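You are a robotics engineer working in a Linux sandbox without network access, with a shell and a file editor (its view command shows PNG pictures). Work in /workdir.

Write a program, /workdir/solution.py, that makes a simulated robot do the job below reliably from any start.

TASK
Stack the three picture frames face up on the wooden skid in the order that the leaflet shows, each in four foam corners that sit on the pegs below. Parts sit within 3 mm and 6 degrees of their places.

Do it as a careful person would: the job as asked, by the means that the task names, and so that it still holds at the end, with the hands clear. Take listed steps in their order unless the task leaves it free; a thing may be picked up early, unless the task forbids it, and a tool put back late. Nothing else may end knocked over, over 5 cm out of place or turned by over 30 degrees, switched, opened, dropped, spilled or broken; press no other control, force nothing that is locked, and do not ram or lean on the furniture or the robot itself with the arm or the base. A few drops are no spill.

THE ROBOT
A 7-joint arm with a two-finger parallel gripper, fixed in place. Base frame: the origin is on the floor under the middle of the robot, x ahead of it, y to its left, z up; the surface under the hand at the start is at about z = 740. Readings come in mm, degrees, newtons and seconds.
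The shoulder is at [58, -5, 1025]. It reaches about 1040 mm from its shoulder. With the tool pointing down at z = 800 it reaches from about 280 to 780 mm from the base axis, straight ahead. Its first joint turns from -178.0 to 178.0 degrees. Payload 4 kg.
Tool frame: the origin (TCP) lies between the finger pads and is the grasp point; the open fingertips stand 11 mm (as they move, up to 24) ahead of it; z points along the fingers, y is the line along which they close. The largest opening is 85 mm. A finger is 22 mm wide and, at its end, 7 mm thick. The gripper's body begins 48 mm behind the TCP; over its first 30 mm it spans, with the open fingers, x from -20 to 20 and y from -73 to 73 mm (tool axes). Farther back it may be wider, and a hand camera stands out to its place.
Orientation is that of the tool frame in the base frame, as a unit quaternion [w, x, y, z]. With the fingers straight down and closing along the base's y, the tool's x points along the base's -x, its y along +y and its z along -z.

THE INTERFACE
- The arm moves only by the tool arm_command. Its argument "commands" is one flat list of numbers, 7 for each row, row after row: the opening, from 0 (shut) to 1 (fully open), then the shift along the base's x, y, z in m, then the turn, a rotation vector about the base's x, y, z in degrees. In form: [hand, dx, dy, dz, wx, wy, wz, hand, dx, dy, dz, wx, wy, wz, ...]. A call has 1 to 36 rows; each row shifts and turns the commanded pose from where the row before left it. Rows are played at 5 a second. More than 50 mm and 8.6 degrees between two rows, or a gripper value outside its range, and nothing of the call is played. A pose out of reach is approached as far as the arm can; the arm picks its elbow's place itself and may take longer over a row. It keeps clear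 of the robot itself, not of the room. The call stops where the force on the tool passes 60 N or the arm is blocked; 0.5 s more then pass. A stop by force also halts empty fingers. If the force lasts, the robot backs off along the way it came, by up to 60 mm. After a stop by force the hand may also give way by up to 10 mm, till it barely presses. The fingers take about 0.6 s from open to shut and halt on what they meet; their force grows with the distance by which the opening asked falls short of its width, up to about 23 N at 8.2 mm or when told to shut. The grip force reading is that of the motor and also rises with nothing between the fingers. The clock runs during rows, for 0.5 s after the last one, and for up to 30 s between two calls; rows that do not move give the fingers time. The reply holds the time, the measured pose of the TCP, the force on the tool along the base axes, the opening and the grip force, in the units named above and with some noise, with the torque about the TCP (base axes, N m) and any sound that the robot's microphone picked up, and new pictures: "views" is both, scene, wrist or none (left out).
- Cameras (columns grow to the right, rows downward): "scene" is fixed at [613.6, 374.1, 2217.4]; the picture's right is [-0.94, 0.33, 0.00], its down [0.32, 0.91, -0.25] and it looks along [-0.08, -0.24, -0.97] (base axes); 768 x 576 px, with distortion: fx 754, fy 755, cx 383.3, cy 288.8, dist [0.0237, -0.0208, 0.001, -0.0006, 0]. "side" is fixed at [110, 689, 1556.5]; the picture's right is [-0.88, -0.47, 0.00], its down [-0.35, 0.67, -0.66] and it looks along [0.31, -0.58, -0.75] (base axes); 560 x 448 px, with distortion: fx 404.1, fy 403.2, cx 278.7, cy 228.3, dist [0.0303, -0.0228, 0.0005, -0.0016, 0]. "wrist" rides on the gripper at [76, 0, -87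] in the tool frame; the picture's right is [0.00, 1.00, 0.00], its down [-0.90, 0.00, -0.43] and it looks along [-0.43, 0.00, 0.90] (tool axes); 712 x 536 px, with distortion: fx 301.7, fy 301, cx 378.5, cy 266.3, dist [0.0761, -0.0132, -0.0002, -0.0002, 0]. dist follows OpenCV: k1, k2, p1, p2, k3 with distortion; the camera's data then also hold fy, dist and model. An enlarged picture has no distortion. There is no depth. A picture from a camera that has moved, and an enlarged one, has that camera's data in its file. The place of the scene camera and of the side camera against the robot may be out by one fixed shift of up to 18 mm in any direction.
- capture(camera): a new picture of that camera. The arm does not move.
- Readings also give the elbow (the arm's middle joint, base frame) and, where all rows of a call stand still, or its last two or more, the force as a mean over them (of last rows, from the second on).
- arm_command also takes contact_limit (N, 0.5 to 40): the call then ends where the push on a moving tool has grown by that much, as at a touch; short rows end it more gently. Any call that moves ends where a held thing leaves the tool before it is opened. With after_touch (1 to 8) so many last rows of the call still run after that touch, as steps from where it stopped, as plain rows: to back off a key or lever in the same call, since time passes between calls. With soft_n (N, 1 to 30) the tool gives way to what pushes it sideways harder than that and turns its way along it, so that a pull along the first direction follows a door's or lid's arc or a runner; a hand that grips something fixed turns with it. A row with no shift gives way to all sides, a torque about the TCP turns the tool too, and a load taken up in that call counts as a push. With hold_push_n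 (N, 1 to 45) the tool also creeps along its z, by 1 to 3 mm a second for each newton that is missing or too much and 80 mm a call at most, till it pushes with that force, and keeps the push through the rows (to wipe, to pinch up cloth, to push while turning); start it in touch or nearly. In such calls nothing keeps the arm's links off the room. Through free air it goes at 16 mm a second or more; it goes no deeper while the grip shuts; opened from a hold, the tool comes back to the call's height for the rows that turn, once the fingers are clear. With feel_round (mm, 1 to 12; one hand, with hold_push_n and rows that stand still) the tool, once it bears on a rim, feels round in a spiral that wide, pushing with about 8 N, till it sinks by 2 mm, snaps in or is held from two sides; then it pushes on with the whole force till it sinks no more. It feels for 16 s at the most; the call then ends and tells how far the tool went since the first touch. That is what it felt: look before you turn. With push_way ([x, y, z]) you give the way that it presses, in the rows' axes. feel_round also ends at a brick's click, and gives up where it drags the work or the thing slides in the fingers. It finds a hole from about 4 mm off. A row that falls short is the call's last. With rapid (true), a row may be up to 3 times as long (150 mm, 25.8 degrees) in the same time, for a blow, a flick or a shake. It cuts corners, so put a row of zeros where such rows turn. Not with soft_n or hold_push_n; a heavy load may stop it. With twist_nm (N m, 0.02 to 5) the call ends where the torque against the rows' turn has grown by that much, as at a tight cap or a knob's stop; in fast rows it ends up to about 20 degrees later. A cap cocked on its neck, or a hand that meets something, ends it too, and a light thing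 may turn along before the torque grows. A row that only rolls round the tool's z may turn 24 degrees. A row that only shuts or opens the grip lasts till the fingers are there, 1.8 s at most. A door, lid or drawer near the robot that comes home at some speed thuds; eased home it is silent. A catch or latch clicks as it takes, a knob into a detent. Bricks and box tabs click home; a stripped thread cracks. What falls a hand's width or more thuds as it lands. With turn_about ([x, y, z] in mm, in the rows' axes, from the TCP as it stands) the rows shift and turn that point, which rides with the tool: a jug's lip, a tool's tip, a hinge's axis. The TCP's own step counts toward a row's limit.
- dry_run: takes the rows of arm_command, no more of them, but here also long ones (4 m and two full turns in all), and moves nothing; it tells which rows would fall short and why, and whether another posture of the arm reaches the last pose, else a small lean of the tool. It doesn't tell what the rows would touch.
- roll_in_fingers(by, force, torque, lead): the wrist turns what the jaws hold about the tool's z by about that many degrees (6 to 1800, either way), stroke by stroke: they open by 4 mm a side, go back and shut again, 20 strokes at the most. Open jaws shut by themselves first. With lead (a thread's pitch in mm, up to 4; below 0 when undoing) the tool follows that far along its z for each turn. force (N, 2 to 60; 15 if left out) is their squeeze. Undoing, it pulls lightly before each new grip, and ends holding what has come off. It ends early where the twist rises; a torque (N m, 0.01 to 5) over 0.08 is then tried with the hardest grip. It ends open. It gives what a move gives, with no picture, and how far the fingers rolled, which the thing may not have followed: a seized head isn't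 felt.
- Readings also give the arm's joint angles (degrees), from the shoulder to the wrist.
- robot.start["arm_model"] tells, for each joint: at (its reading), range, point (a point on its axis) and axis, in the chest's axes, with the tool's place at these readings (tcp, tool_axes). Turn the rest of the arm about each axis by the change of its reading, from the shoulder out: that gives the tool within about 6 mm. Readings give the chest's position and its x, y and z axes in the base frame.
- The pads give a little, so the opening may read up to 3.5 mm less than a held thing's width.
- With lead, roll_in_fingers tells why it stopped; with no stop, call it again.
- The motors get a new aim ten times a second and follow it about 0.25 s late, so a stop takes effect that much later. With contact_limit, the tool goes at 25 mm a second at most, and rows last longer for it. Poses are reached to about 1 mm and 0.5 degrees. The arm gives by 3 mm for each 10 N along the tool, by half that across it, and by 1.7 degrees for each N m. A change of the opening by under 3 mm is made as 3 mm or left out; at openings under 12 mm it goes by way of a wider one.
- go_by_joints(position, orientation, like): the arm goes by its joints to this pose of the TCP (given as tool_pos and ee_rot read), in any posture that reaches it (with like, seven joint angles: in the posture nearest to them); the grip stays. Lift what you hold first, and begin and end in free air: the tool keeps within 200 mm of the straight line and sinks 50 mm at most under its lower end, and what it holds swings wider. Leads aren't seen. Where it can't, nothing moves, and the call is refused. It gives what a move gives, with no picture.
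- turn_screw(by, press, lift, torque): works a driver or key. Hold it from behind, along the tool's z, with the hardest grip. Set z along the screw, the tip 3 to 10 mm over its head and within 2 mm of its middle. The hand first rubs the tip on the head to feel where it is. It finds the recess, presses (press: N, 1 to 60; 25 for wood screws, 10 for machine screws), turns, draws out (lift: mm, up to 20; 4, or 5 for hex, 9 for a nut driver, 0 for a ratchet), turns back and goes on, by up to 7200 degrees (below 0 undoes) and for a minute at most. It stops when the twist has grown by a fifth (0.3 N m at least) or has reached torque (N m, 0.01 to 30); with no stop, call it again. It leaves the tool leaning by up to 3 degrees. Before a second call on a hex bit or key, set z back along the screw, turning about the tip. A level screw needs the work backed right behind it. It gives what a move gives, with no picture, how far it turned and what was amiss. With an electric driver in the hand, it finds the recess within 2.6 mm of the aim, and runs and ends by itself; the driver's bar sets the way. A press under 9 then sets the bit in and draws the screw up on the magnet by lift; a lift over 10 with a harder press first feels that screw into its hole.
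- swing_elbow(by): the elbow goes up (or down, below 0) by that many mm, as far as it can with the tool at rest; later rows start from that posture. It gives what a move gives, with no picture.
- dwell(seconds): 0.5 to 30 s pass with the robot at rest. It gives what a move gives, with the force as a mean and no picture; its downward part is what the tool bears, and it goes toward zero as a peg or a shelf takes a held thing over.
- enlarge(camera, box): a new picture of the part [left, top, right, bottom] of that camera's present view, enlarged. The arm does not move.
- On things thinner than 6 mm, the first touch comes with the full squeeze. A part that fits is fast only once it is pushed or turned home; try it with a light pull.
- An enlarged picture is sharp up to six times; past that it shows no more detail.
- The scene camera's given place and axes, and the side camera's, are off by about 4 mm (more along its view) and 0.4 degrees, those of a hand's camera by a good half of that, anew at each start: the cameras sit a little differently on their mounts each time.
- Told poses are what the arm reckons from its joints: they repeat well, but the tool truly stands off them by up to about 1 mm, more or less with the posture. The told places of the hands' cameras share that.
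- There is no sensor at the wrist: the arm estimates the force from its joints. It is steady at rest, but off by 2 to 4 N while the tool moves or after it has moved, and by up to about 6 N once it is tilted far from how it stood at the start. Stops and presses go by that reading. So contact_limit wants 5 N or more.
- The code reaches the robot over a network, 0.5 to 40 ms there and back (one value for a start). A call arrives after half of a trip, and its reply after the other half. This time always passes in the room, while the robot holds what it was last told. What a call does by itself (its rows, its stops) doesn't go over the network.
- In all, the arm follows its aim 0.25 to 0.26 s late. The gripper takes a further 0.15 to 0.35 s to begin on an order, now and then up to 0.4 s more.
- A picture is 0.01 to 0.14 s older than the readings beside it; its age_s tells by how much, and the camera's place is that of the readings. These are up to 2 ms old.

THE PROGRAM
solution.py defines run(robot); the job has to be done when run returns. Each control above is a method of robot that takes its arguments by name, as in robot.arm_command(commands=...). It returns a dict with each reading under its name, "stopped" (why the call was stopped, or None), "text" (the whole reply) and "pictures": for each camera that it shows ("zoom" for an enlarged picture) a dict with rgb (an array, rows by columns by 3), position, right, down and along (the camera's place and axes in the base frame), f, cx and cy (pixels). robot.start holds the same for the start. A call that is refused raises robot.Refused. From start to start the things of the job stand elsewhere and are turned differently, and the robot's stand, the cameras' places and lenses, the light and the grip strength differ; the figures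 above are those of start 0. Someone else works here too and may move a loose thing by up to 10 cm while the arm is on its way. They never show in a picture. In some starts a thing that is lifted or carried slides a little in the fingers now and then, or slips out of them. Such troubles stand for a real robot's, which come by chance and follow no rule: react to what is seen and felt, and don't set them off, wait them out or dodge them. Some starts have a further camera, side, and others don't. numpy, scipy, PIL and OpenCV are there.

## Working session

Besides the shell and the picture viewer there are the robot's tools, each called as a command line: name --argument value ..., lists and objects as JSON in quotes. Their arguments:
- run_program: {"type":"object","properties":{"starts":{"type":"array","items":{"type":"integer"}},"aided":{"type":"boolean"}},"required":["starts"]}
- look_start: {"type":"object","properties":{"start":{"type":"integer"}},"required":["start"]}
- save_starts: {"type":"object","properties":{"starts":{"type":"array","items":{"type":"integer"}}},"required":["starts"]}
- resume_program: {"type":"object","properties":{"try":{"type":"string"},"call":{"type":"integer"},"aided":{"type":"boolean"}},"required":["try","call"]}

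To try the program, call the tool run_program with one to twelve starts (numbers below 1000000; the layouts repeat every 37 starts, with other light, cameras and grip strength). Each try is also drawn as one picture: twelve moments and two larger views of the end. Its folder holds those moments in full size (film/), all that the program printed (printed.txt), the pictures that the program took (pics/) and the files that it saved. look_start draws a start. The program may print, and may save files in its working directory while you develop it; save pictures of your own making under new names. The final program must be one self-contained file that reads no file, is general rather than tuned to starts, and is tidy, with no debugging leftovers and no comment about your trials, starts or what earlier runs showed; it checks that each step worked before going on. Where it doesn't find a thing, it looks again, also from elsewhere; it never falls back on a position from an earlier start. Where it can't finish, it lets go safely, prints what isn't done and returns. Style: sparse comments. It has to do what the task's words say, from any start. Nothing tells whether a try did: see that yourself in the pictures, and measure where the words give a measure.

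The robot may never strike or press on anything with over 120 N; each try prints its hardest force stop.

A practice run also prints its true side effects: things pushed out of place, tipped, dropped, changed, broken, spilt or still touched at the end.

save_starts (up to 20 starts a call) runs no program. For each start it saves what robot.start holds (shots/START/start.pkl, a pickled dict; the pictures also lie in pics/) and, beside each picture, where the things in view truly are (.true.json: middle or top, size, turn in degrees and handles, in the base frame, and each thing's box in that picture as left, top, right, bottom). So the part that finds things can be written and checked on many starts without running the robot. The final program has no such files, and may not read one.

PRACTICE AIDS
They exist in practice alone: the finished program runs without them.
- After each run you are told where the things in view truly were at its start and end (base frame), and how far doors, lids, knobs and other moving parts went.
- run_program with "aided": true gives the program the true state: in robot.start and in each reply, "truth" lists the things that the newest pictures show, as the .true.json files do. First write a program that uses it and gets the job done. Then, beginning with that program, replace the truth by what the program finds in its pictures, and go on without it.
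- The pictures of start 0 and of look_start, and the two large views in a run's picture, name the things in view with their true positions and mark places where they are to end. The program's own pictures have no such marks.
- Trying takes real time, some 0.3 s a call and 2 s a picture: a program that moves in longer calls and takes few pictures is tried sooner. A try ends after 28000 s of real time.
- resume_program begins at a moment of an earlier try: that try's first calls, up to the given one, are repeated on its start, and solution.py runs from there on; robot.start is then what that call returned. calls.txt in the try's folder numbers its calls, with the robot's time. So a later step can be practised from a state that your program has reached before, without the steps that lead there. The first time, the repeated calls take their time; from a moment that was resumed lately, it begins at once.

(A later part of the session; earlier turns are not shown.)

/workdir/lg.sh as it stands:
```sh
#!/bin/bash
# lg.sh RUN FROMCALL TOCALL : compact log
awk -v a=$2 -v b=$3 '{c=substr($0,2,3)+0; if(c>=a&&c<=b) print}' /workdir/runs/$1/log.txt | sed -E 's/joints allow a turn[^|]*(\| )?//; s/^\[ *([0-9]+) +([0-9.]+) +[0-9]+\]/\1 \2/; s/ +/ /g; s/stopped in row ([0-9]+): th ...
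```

View /workdir/v/a.png

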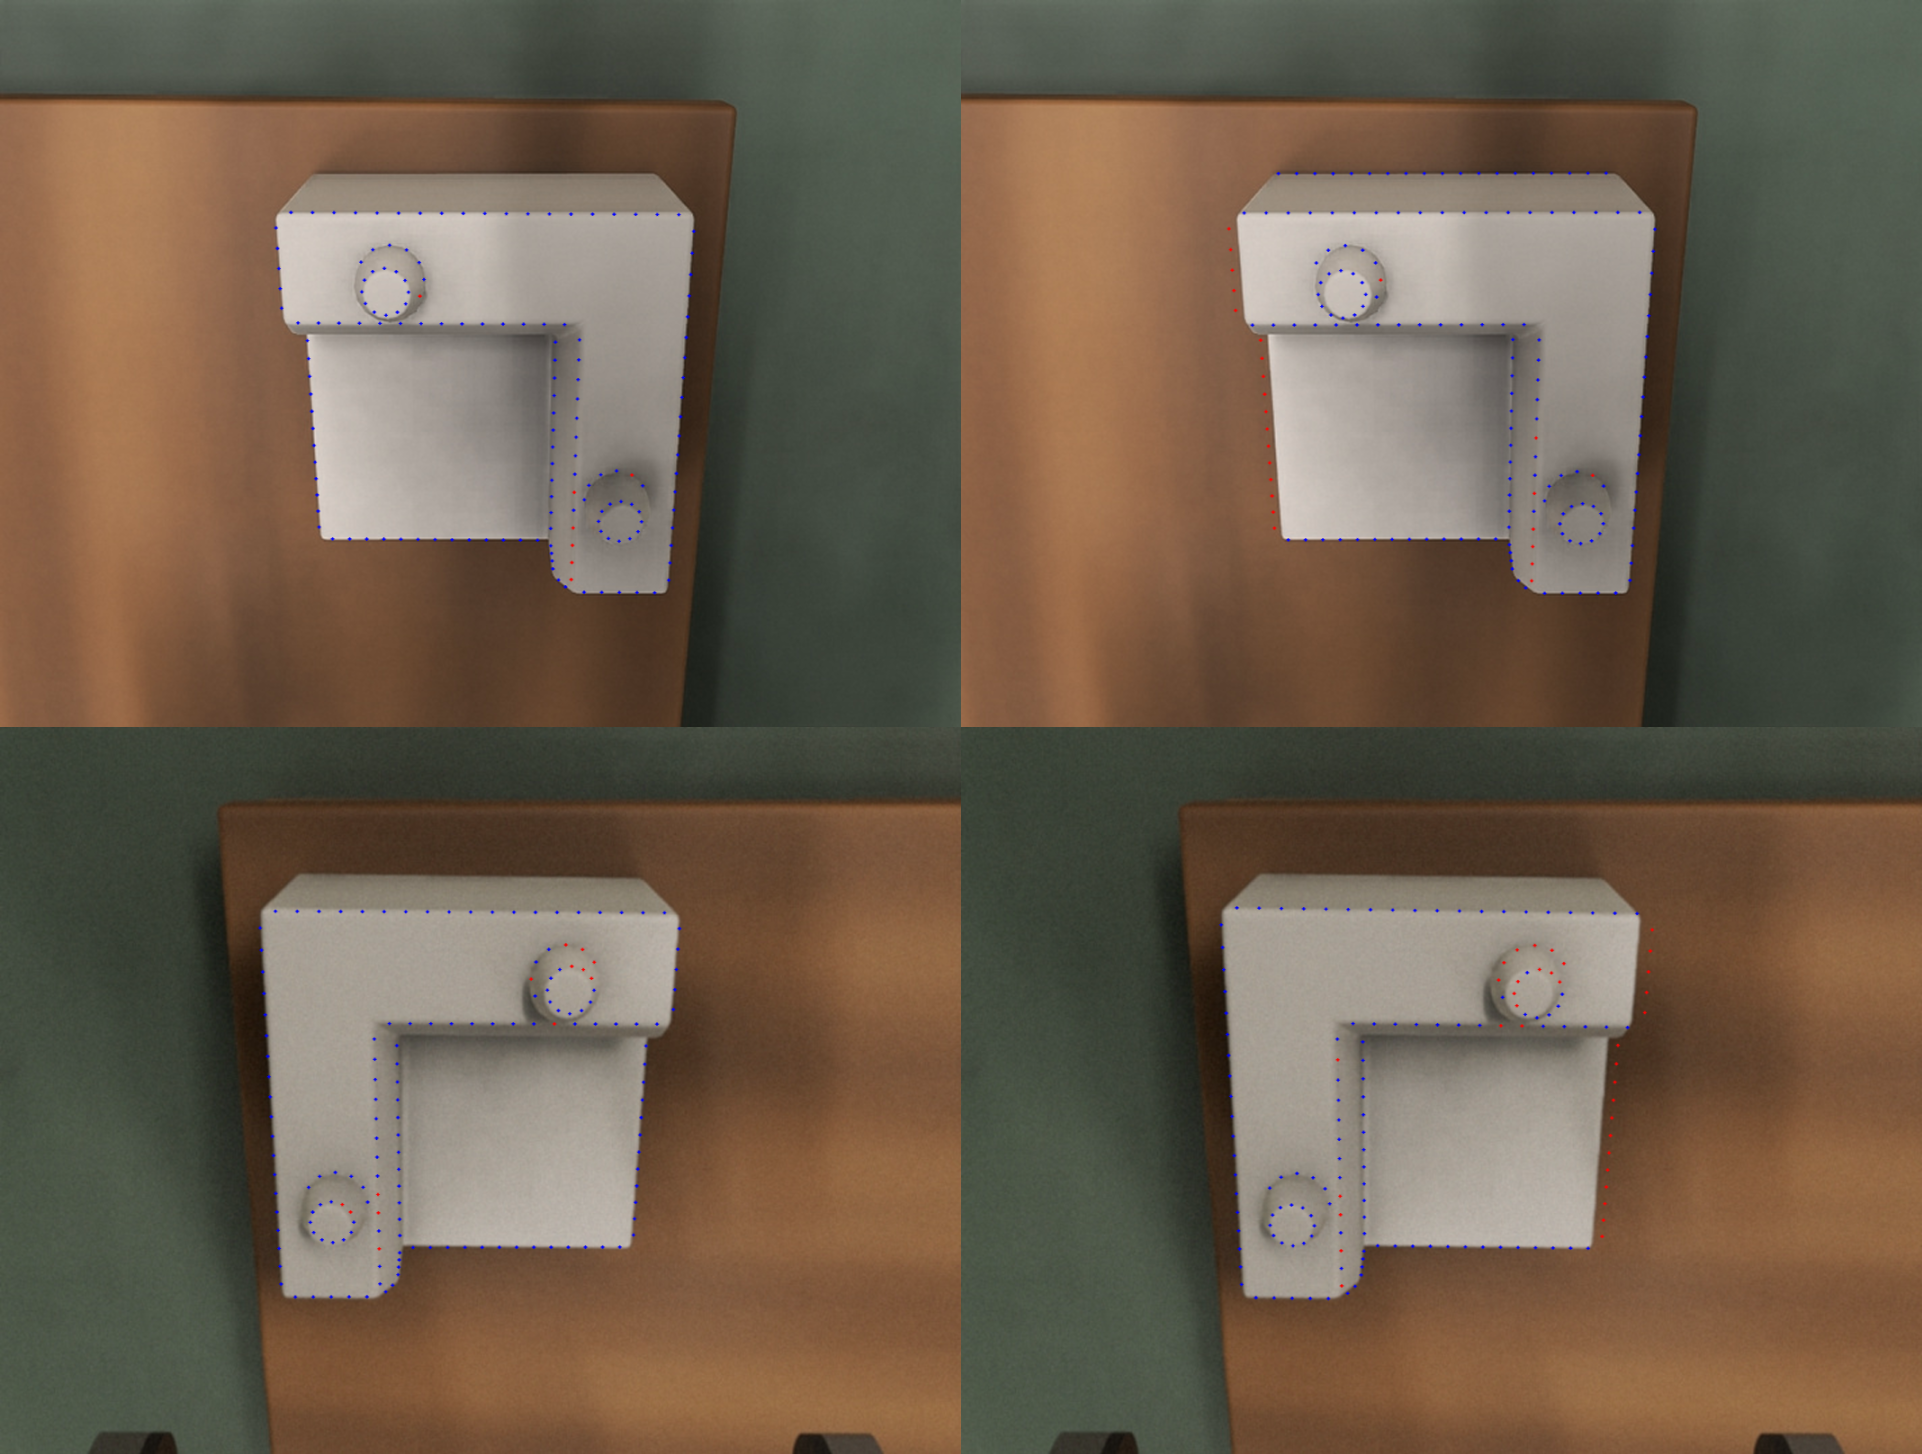

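```bash
cd /workdir; ./lg.sh 006_start2 20 250 | grep -v "fit find_c" | grep -v " \. " | cut -c1-150
```

```text
20 42.5 < read_leaflet [black, red, gold]
20 42.5 > calibrate
26 53.0 mount [-1.94, -2.01, 0.4, 0.08, -0.15, 0.02] [449.7 -37.5 767. ] yaw 92.8 tilt 0.0 0.79
26 53.0 < calibrate True
26 53.0 > fill corner [[-71.8 -51.8 0. ] yaw 0.0 tilt 0.0]
26 53.0 > choose corner [[-71.8 -51.8 0. ] yaw 0.0 tilt 0.0]
26 53.0 < choose [<corner [312.1 -84.6 742.6] yaw -140.8 tilt 0.4>, <plan w48.0 o64.0 c0.0 lean 0 roll -125 slot [-71.8 -51.8 0. ]>]
29 59.6 > scan
30 59.6 missing {}
31 59.6 best locate v 14 sup 0.82 share 0.53 [308.9 -88.3 740.3] yaw -140.9 tilt 0.3
31 59.6 > take <corner [308.9 -88.3 740.3] yaw -140.9 tilt 0.3> <plan w48.0 o64.0 c0.0 lean 0 roll -124 slot [-71.8 -51.8 0. ]>
35 68.5 > put [-71.8 -51.8 0. ] yaw 0.0 tilt 0.0
39 79.7 fit measure_held v 16 sup 0.72 share 0.55 [ 507.4 -154. 820. ] yaw 92.7 tilt 0.3 d [-0.2 -2.6 -0.6 -0. -0.1 -0.3]
39 79.7 fit measure_stack v 15 sup 0.79 share 0.45 [449.3 -36.6 766.9] yaw 92.8 tilt 0.0 d [-0.4 0.9 -0.1 0. 0. -0. ]
39 79.7 fit find_seat v 16 sup 0.80 share 0.30 [449.6 -36.6 767.2] yaw 92.7 tilt 0.0 d [ 0.3 -0. 0.2 0. 0. -0.1]
39 79.7 > press_home [ 504.8 -105.9 767.1] yaw 92.7 tilt 0.0
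43 83.6 fit measure_held v 17 sup 0.69 share 0.55 [ 504.5 -105.8 779. ] yaw 92.5 tilt 0.4 d [ 0.1 -0. -0.2 -0.3 0.2 -0.2]
44 85.4 < press_home True
44 85.4 > let_go
46 88.6 < let_go <corner [ 504.7 -106.1 767. ] yaw 92.5 tilt 0.5>
48 89.8 fit put v 18 sup 0.80 share 0.45 [ 504.9 -105.5 767.2] yaw 93.1 tilt 0.1 d [ 0.2 0.4 0.1 0.1 -0. 0.4]
48 89.8 > fill corner [[ 71.8 -51.8 0. ] yaw 90.0 tilt 0.0]
48 89.8 > choose corner [[ 71.8 -51.8 0. ] yaw 90.0 tilt 0.0]
48 89.8 < choose [<corner [595.4 9.3 742.9] yaw -87.3 tilt 1.4>, <plan w48.0 o64.0 c0.0 lean 1 roll 90 slot [ 71.8 -51.8 0. ]>]
49 92.3 > scan
50 92.3 missing {}
51 92.3 best locate v 20 sup 0.83 share 0.60 [593.1 6.6 739.9] yaw -87.1 tilt 0.5
51 92.3 > take <corner [593.1 6.6 739.9] yaw -87.1 tilt 0.5> <plan w48.0 o64.0 c0.0 lean 0 roll 91 slot [ 71.8 -51.8 0. ]>
55 101.3 > put [ 71.8 -51.8 0. ] yaw 90.0 tilt 0.0
59 106.5 fit measure_held v 22 sup 0.78 share 0.52 [452.7 35.5 820.4] yaw -177.2 tilt 1.0 d [ 0.1 -0.9 0.1 0.8 0. -0.1]
59 106.5 fit measure_stack v 21 sup 0.79 share 0.42 [450.7 -37.3 767.6] yaw 92.8 tilt 0.1 d [ 1.4 -0.7 0.7 -0.1 0. -0.1]
59 106.5 fit find_seat v 22 sup 0.83 share 0.28 [451. -37.6 768.1] yaw 92.8 tilt 0.1 d [ 0.2 -0.3 0.5 0. -0. 0.1]
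59 106.5 > press_home [499.1 36.7 768. ] yaw -177.2 tilt 0.1
63 110.3 fit measure_held v 23 sup 0.79 share 0.52 [498.1 37.1 779.4] yaw -177.0 tilt 0.3 d [-0.3 -0. -0.1 -0. -0.1 0. ]
64 112.1 < press_home True
64 112.1 > let_go
66 115.4 < let_go <corner [498.2 36.9 767.1] yaw -177.0 tilt 0.2>
68 116.5 fit put v 24 sup 0.83 share 0.49 [499.3 37. 767.4] yaw -177.3 tilt 0.1 d [ 0.2 0.3 -0.6 -0.1 0. -0.1]
68 116.5 > fill corner [[71.8 51.8 0. ] yaw 180.0 tilt 0.0]
68 116.5 > choose corner [[71.8 51.8 0. ] yaw 180.0 tilt 0.0]
68 116.5 < choose [<corner [ 525. -199.7 745.1] yaw 55.1 tilt 0.4>, <plan w48.0 o64.0 c0.0 lean 0 roll 80 slot [71.8 51.8 0. ]>]
69 119.7 > scan
70 119.7 missing {}
71 119.7 best locate v 26 sup 0.77 share 0.53 [ 523.2 -201.1 746.3] yaw 55.1 tilt 0.2
71 119.7 > take <corner [ 523.2 -201.1 746.3] yaw 55.1 tilt 0.2> <plan w48.0 o64.0 c0.0 lean 0 roll 80 slot [71.8 51.8 0. ]>
75 128.6 > put [71.8 51.8 0. ] yaw 180.0 tilt 0.0
79 136.8 fit measure_held v 28 sup 0.76 share 0.56 [394.2 75.3 820.1] yaw -87.4 tilt 2.3 d [ 0.4 -0.6 -2.3 2.6 0.3 -0.1]
79 136.8 fit measure_stack v 27 sup 0.68 share 0.32 [450.5 -38.3 767.9] yaw 92.8 tilt 0.2 d [-0.2 -1. 0.3 -0.1 0.1 0.1]
79 136.8 fit find_seat v 28 sup 0.83 share 0.18 [450.3 -38.3 767.8] yaw 92.8 tilt 0.2 d [-0.3 0. -0.2 -0. -0. -0.1]
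79 136.8 > press_home [395. 30.9 767.6] yaw -87.2 tilt 0.2
81 138.9 fit measure_held v 29 sup 0.75 share 0.56 [394.2 30.4 779.3] yaw -87.3 tilt 0.5 d [-0.3 -0.3 0. -0.1 -0.2 -0.1]
82 140.8 < press_home True
82 140.8 > let_go
84 144.2 < let_go <corner [394.7 30.8 767.9] yaw -87.3 tilt 0.4>
86 145.4 fit put v 30 sup 0.84 share 0.45 [394.3 30.6 767.3] yaw -87.2 tilt 0.2 d [-0.7 -0.3 -0.3 0.3 -0.2 -0. ]
86 145.4 > fill corner [[-71.8 51.8 0. ] yaw -90.0 tilt 0.0]
86 145.4 > choose corner [[-71.8 51.8 0. ] yaw -90.0 tilt 0.0]
86 145.4 < choose [<corner [ 391.9 -214.5 744.6] yaw -49.2 tilt 3.8>, <plan w48.0 o64.0 c0.0 lean 2 roll -104 slot [-71.8 51.8 0. ]>]
87 148.7 > scan
88 148.7 missing {}
89 148.7 best locate v 32 sup 0.77 share 0.60 [ 391.3 -216. 745.8] yaw -49.3 tilt 0.4
89 148.7 > take <corner [ 391.3 -216. 745.8] yaw -49.3 tilt 0.4> <plan w48.0 o64.0 c0.0 lean 0 roll -104 slot [-71.8 51.8 0. ]>
93 157.7 > put [-71.8 51.8 0. ] yaw -90.0 tilt 0.0
96 160.0 fit measure_held v 34 sup 0.73 share 0.52 [400.7 -67.7 823. ] yaw 3.0 tilt 1.0 d [0.1 0.1 0.8 0.9 0.5 0.4]
96 160.0 fit measure_stack v 33 sup 0.70 share 0.32 [450. -38.4 767.8] yaw 93.0 tilt 0.1 d [-0.6 -0.1 -0.2 0.2 -0. 0.2]
96 160.0 fit find_seat v 34 sup 0.79 share 0.34 [450.2 -38.8 767.8] yaw 92.8 tilt 0.3 d [ 0.3 -0.4 0.1 0.1 0.2 -0.3]
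96 160.0 > press_home [ 401.9 -113. 767.8] yaw 2.8 tilt 0.3
98 162.1 fit measure_held v 35 sup 0.77 share 0.52 [ 401.8 -113.4 779.7] yaw 3.0 tilt 0.2 d [ 0.1 -0.2 0.4 -0.1 -0.1 0.1]
99 163.8 < press_home True
99 163.8 > let_go
101 167.1 < let_go <corner [ 401.7 -112.9 767.3] yaw 3.0 tilt 0.2>
103 168.2 fit put v 36 sup 0.80 share 0.45 [ 401.6 -113.8 767.2] yaw 2.6 tilt 0.2 d [-0.3 -0.7 -0.6 -0. -0.2 -0.2]
103 168.2 > fill black [[ 0. 0. 14.] yaw 0.0 tilt 0.0, [ 0. 0. 14.] yaw 180.0 tilt 0.0]
103 168.2 > choose black [[ 0. 0. 14.] yaw 0.0 tilt 0.0, [ 0. 0. 14.] yaw 180.0 tilt 0.0]
103 168.2 < choose [<black [377.1 187.9 747.7] yaw 174.9 tilt 0.7>, <plan w22.0 o42.0 c0.0 lean 1 roll -41 slot [ 0. 0. 14.]>]
105 173.9 > scan
106 173.9 fit wide_search v 37 sup 0.85 share 0.72 [377.4 184.1 746.9] yaw 174.9 tilt 0.2 d [-0.8 1.2 0.9 -0.1 0.1 0.9]
106 173.9 missing {}
107 173.9 best locate v 38 sup 0.88 share 0.72 [377.3 184. 746.9] yaw 174.9 tilt 0.2
107 173.9 > take <black [377.3 184. 746.9] yaw 174.9 tilt 0.2> <plan w22.0 o42.0 c0.0 lean 0 roll -41 slot [ 0. 0. 14.]>
111 184.1 > put [ 0. 0. 14.] yaw 0.0 tilt 0.0
113 187.8 fit measure_held v 39 sup 0.82 share 0.51 [448.9 -14.3 835.6] yaw 93.2 tilt 0.2 d [ 0.1 -1.1 0.3 -0.1 0.1 0.1]
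113 187.8 fit measure_stack v 39 sup 0.64 share 0.23 [449.5 -38.8 767.9] yaw 92.9 tilt 0.1 d [-0.5 -0.3 0.1 0. -0.2 -0.1]
113 187.8 > press_home [449.5 -38.8 781.9] yaw 92.9 tilt 0.1
117 191.3 fit measure_held v 40 sup 0.84 share 0.50 [449.4 -38.7 811.1] yaw 92.6 tilt 0.4 d [ 0.3 -0.2 0.1 -0. -0.2 0.1]
118 194.3 < press_home True
118 194.3 > let_go
120 197.5 < let_go <black [449.8 -38.1 782.2] yaw 92.6 tilt 0.4>
122 198.4 fit put v 41 sup 0.83 share 0.76 [449.8 -37.8 782.1] yaw 92.5 tilt 0.2 d [ 0.3 1. 0.2 0.1 0.1 -0.4]
122 198.4 > fill corner [[-71.8 -51.8 31. ] yaw 0.0 tilt 0.0]
122 198.4 > choose corner [[-71.8 -51.8 31. ] yaw 0.0 tilt 0.0]
122 198.4 < choose [<corner [ 597.9 -214.8 745.4] yaw -0.0 tilt 1.5>, <plan w48.0 o64.0 c0.0 lean 1 roll -67 slot [-71.8 -51.8 31. ]>]
124 202.9 > scan
125 202.9 missing {}
126 202.9 best locate v 43 sup 0.78 share 0.60 [ 595.3 -216.7 746. ] yaw -0.7 tilt 0.5
126 202.9 > take <corner [ 595.3 -216.7 746. ] yaw -0.7 tilt 0.5> <plan w48.0 o64.0 c0.0 lean 0 roll -67 slot [-71.8 -51.8 31. ]>
130 212.2 > put [-71.8 -51.8 31. ] yaw 0.0 tilt 0.0
134 217.5 fit measure_held v 45 sup 0.76 share 0.50 [ 459.5 -111.6 851.2] yaw 92.2 tilt 0.3 d [-0.9 -1. -0.6 -0.1 -0.6 -0.6]
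134 217.5 fit measure_stack v 44 sup 0.69 share 0.40 [450.6 -37.2 768.3] yaw 92.7 tilt 0.1 d [ 1.1 1.6 0.4 -0.1 0.2 -0.2]
134 217.5 fit find_seat v 45 sup 0.82 share 0.17 [ 506.1 -106.4 767.9] yaw 93.0 tilt 0.1 d [ 0.4 0. -0.3 0. 0. 0.3]
134 217.5 > press_home [ 506.1 -106.4 798.9] yaw 93.0 tilt 0.1
136 219.6 fit measure_held v 46 sup 0.76 share 0.50 [ 505.9 -106.4 810.8] yaw 93.2 tilt 0.2 d [-0.2 0. 0.3 0.1 0.2 0.1]
137 221.4 < press_home True
137 221.4 > let_go
139 224.6 < let_go <corner [ 505.8 -106.5 798.2] yaw 93.2 tilt 0.2>
141 225.7 fit put v 47 sup 0.72 share 0.51 [ 506.1 -106.3 798.4] yaw 93.8 tilt 0.1 d [ 0. 0.1 -0.5 0.1 -0.1 0.8]
141 225.7 > fill corner [[ 71.8 -51.8 31. ] yaw 90.0 tilt 0.0]
141 225.7 > choose corner [[ 71.8 -51.8 31. ] yaw 90.0 tilt 0.0]
141 225.7 < choose [<corner [ 424.2 -295.3 743.8] yaw -88.1 tilt 0.5>, <plan w48.0 o64.0 c0.0 lean 1 roll 42 slot [ 71.8 -51.8 31. ]>]
142 228.2 > scan
143 228.2 missing {}
144 228.2 best locate v 49 sup 0.79 share 0.53 [ 423.6 -295.7 746.3] yaw -88.2 tilt 0.3
144 228.2 > take <corner [ 423.6 -295.7 746.3] yaw -88.2 tilt 0.3> <plan w48.0 o64.0 c0.0 lean 0 roll 42 slot [ 71.8 -51.8 31. ]>
148 237.5 > put [ 71.8 -51.8 31. ] yaw 90.0 tilt 0.0
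151 243.3 fit measure_held v 51 sup 0.71 share 0.56 [497.2 79.5 851.4] yaw -176.5 tilt 0.7 d [ 0.1 -1.8 -0.8 0.4 -0.5 0.5]
151 243.3 fit measure_stack v 50 sup 0.67 share 0.23 [449.6 -38.7 768.1] yaw 92.7 tilt 0.3 d [-1. -1.4 -0.1 -0.1 0.2 0. ]
151 243.3 fit find_seat v 51 sup 0.88 share 0.19 [498.2 35.6 767.8] yaw -177.2 tilt 0.3 d [ 0.3 0.1 0.1 0. -0. 0.1]
151 243.3 > press_home [498.4 35.7 798.8] yaw -177.2 tilt 0.3
153 245.4 fit measure_held v 52 sup 0.74 share 0.57 [499.1 35.6 811.4] yaw -178.1 tilt 0.6 d [ 0.7 -0.6 0.6 -0.3 0.2 -0.6]
155 248.1 < press_home True
155 248.1 > let_go
157 251.4 < let_go <corner [499.2 35.6 798.6] yaw -177.1 tilt 0.2>
159 252.5 fit put v 53 sup 0.82 share 0.45 [499. 35.4 798.1] yaw -176.7 tilt 0.3 d [ 0.6 -0.3 -0.7 0.1 -0.5 0.5]
159 252.5 > fill corner [[71.8 51.8 31. ] yaw 180.0 tilt 0.0]
159 252.5 > choose corner [[71.8 51.8 31. ] yaw 180.0 tilt 0.0]
159 252.5 < choose [<corner [ 515.3 -296.8 744.4] yaw -64.2 tilt 0.6>, <plan w48.0 o64.0 c0.0 lean 1 roll -32 slot [71.8 51.8 31. ]>]
160 257.3 > scan
161 257.3 missing {}
162 257.3 best locate v 55 sup 0.76 share 0.53 [ 513.6 -298.1 746. ] yaw -64.2 tilt 0.3
162 257.3 > take <corner [ 513.6 -298.1 746. ] yaw -64.2 tilt 0.3> <plan w48.0 o64.0 c0.0 lean 0 roll -32 slot [71.8 51.8 31. ]>
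166 266.0 ! TROUBLE in take the corner slipped out
167 268.1 > survey
169 274.5 > scan
170 274.5 missing {}
170 274.5 missing {}
170 274.5 > choose corner [[71.8 51.8 31. ] yaw 180.0 tilt 0.0]
170 274.5 < choose [<corner [ 508.6 -295.8 744.8] yaw -63.3 tilt 0.7>, <plan w48.0 o64.0 c0.0 lean 1 roll 61 slot [71.8 51.8 31. ]>]
172 280.8 > scan
173 280.8 missing {}
174 280.8 best locate v 58 sup 0.76 share 0.53 [ 509.5 -295.3 746.2] yaw -63.5 tilt 0.2
174 280.8 > take <corner [ 509.5 -295.3 746.2] yaw -63.5 tilt 0.2> <plan w48.0 o64.0 c0.0 lean 0 roll 61 slot [71.8 51.8 31. ]>
178 289.7 > put [71.8 51.8 31. ] yaw 180.0 tilt 0.0
181 293.9 fit measure_held v 60 sup 0.77 share 0.53 [347.6 28.7 849.6] yaw -87.1 tilt 4.4 d [-2. -1.2 -3.8 -0.1 4.1 0.1]
181 293.9 fit measure_stack v 59 sup 0.66 share 0.20 [450.3 -37. 767. ] yaw 93.0 tilt 0.3 d [ 0.7 1.6 -1.2 -0.1 -0.2 0.3]
181 293.9 fit find_seat v 60 sup 0.85 share 0.36 [394.5 31.8 767. ] yaw -87.1 tilt 0.3 d [-0.3 -0.2 0.3 0. 0. -0.2]
181 293.9 > press_home [394.6 31.9 798. ] yaw -87.1 tilt 0.3
184 296.9 fit measure_held v 61 sup 0.77 share 0.53 [394.5 32.3 810. ] yaw -87.1 tilt 0.7 d [-0.1 0.2 -0. -0. 0.2 0.1]
185 298.9 < press_home True
185 298.9 > let_go
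187 302.3 < let_go <corner [393.4 32.4 798.4] yaw -87.0 tilt 0.6>
189 303.5 fit put v 62 sup 0.82 share 0.45 [394.2 32.5 797.5] yaw -87.5 tilt 0.7 d [-0.4 0.6 -0.4 0.8 -0.5 -0.4]
189 303.5 > fill corner [[-71.8 51.8 31. ] yaw -90.0 tilt 0.0]
189 303.5 > choose corner [[-71.8 51.8 31. ] yaw -90.0 tilt 0.0]
189 303.5 < choose [<corner [ 293.3 -290.8 743. ] yaw -121.0 tilt 5.5>, <plan w48.0 o64.0 c0.0 lean 2 roll 21 slot [-71.8 51.8 31. ]>]
191 308.8 > scan
192 308.8 missing {}
193 308.8 best locate v 64 sup 0.53 share 0.53 [ 292.3 -292. 743.1] yaw -120.8 tilt 4.8
193 308.8 > take <corner [ 292.3 -292. 743.1] yaw -120.8 tilt 4.8> <plan w48.0 o64.0 c0.0 lean 3 roll 22 slot [-71.8 51.8 31. ]>
197 317.9 > put [-71.8 51.8 31. ] yaw -90.0 tilt 0.0
201 324.6 fit measure_held v 66 sup 0.74 share 0.55 [ 405.1 -152.2 854.3] yaw 3.0 tilt 10.3 d [-0.2 3.7 3.1 11.1 1.2 0.1]
201 324.6 fit measure_stack v 65 sup 0.67 share 0.20 [449.1 -37.3 767.7] yaw 93.2 tilt 0.2 d [-1.2 -0.2 0.7 0.1 -0.1 0.2]
201 324.6 fit find_seat v 66 sup 0.84 share 0.19 [ 401.3 -112.2 767.7] yaw 2.7 tilt 0.2 d [-0.1 -0.4 -0.3 0. 0. -0.5]
204 325.9 fit measure_held v 68 sup 0.70 share 0.57 [ 403.5 -156.3 853.4] yaw 2.8 tilt 1.0 d [-0.6 0.2 -0.2 0.6 0.3 -0.6]
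204 325.9 fit measure_stack v 67 sup 0.67 share 0.18 [448.8 -36.8 767.8] yaw 93.3 tilt 0.1 d [-0.3 0.5 0.1 0.1 -0. 0. ]
204 325.9 fit find_seat v 68 sup 0.83 share 0.19 [ 401.1 -111.7 767.5] yaw 2.7 tilt 0.1 d [-0.1 -0.3 -0.4 0. 0. -0.5]
204 325.9 > press_home [ 401.1 -111.7 798.5] yaw 2.7 tilt 0.1
207 328.9 fit measure_held v 69 sup 0.71 share 0.57 [ 401.6 -111.5 810.7] yaw 2.7 tilt 0.1 d [0.3 0.2 0.4 0. 0. 0. ]
208 330.7 < press_home True
208 330.7 > let_go
210 334.0 < let_go <corner [ 401.8 -111.9 798.3] yaw 2.7 tilt 0.1>
212 335.1 fit put v 70 sup 0.81 share 0.53 [ 401.5 -111. 797.9] yaw 2.7 tilt 1.1 d [ 0.3 0.7 -0.6 0.4 1. 0. ]
212 335.1 > fill red [[ 0. 0. 45.] yaw 0.0 tilt 0.0, [ 0. 0. 45.] yaw 180.0 tilt 0.0]
212 335.1 > choose red [[ 0. 0. 45.] yaw 0.0 tilt 0.0, [ 0. 0. 45.] yaw 180.0 tilt 0.0]
212 335.1 < choose [<red [555.3 249. 748.3] yaw 84.9 tilt 0.2>, <plan w22.0 o42.0 c0.0 lean 0 roll 55 slot [ 0. 0. 45.]>]
214 342.5 > scan
215 342.5 fit wide_search v 71 sup 0.82 share 0.71 [554.6 246.2 747. ] yaw 84.9 tilt 0.1 d [ 0.3 -0.9 1. 0.1 0. 0.9]
215 342.5 missing {}
216 342.5 best locate v 72 sup 0.85 share 0.71 [554.6 246.1 747.1] yaw 84.9 tilt 0.0
216 342.5 > take <red [554.6 246.1 747.1] yaw 84.9 tilt 0.0> <plan w22.0 o42.0 c0.0 lean 0 roll 56 slot [ 0. 0. 45.]>
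220 352.9 > put [ 0. 0. 45.] yaw 0.0 tilt 0.0
221 355.3 ! TROUBLE in put the red slipped out
222 357.4 > survey
223 359.5 > scan
224 359.5 fit wide_search v 73 sup 0.66 share 0.88 [599.2 68.6 745.6] yaw 90.5 tilt 1.9 d [-2.1 -2.1 -0.4 1.5 1.1 0.5]
224 359.5 missing {}
224 359.5 missing {}
224 359.5 > choose red [[ 0. 0. 45.] yaw 0.0 tilt 0.0, [ 0. 0. 45.] yaw 180.0 tilt 0.0]
224 359.5 < choose [<red [599.2 68.6 745.6] yaw 90.5 tilt 1.9>, <plan w22.0 o42.0 c2.2 lean 2 roll 80 slot [ 0. 0. 45.]>]
226 367.4 > scan
227 367.4 fit wide_search v 74 sup 0.74 share 0.71 [599.6 68.9 745. ] yaw 90.5 tilt 2.3 d [-0.7 1.4 -1. 2. 1.3 0.5]
227 367.4 missing {}
228 367.4 best locate v 75 sup 0.81 share 0.62 [599.6 68.9 745.1] yaw 90.5 tilt 2.5
229 374.8 > scan
230 374.8 fit wide_search v 76 sup 0.82 share 0.80 [600.8 68.4 745.2] yaw 90.5 tilt 2.2 d [ 0.3 0.6 -0.8 1.9 1.2 0.5]
230 374.8 missing {}
231 374.8 best locate v 77 sup 0.87 share 0.67 [600.6 68.4 745.2] yaw 90.6 tilt 2.3
231 374.8 > take <red [600.6 68.4 745.2] yaw 90.6 tilt 2.3> <plan w22.0 o42.0 c3.0 lean 2 roll 1 slot [ 0. 0. 45.]>
235 385.8 > put [ 0. 0. 45.] yaw 0.0 tilt 0.0
238 390.3 fit measure_held v 78 sup 0.82 share 0.53 [424. -38.6 866.3] yaw 92.9 tilt 0.3 d [ 0.6 -0.8 -0.4 -0.2 0. -0.2]
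238 390.3 fit measure_stack v 78 sup 0.62 share 0.30 [450.7 -37.1 767.9] yaw 93.0 tilt 0.1 d [ 1.9 -0.3 0.1 0.1 0. -0.3]
238 390.3 > press_home [450.7 -37.2 812.9] yaw 93.0 tilt 0.1
240 392.0 fit measure_held v 79 sup 0.84 share 0.54 [451.6 -37. 840.9] yaw 92.8 tilt 0.3 d [ 0. -0. 0.1 0. 0.1 0.1]
241 395.1 < press_home True
241 395.1 > let_go
243 398.4 < let_go <red [451.3 -37.3 813.2] yaw 92.8 tilt 0.1>
245 399.3 fit put v 80 sup 0.88 share 0.80 [450.6 -37.3 812.7] yaw 92.9 tilt 0.2 d [-0.2 -0.1 -0.2 -0.1 0.1 -0.1]
245 399.3 > fill corner [[-71.8 -51.8 62. ] yaw 0.0 tilt 0.0]
245 399.3 > choose corner [[-71.8 -51.8 62. ] yaw 0.0 tilt 0.0]
245 399.3 < choose [<corner [561.1 -36. 742.9] yaw -88.1 tilt 1.4>, <plan w48.0 o64.0 c1.0 lean 15 roll 6 slot [-71.8 -51.8 62. ]>]
247 404.3 > scan
248 404.3 missing {}
248 404.3 > choose corner [[-71.8 -51.8 62. ] yaw 0.0 tilt 0.0]
248 404.3 < choose [<corner [570.8 122.8 742.7] yaw -89.5 tilt 3.3>, <plan w48.0 o64.0 c0.0 lean 2 roll 75 slot [-71.8 -51.8 62. ]>]
250 410.6 > scan
```

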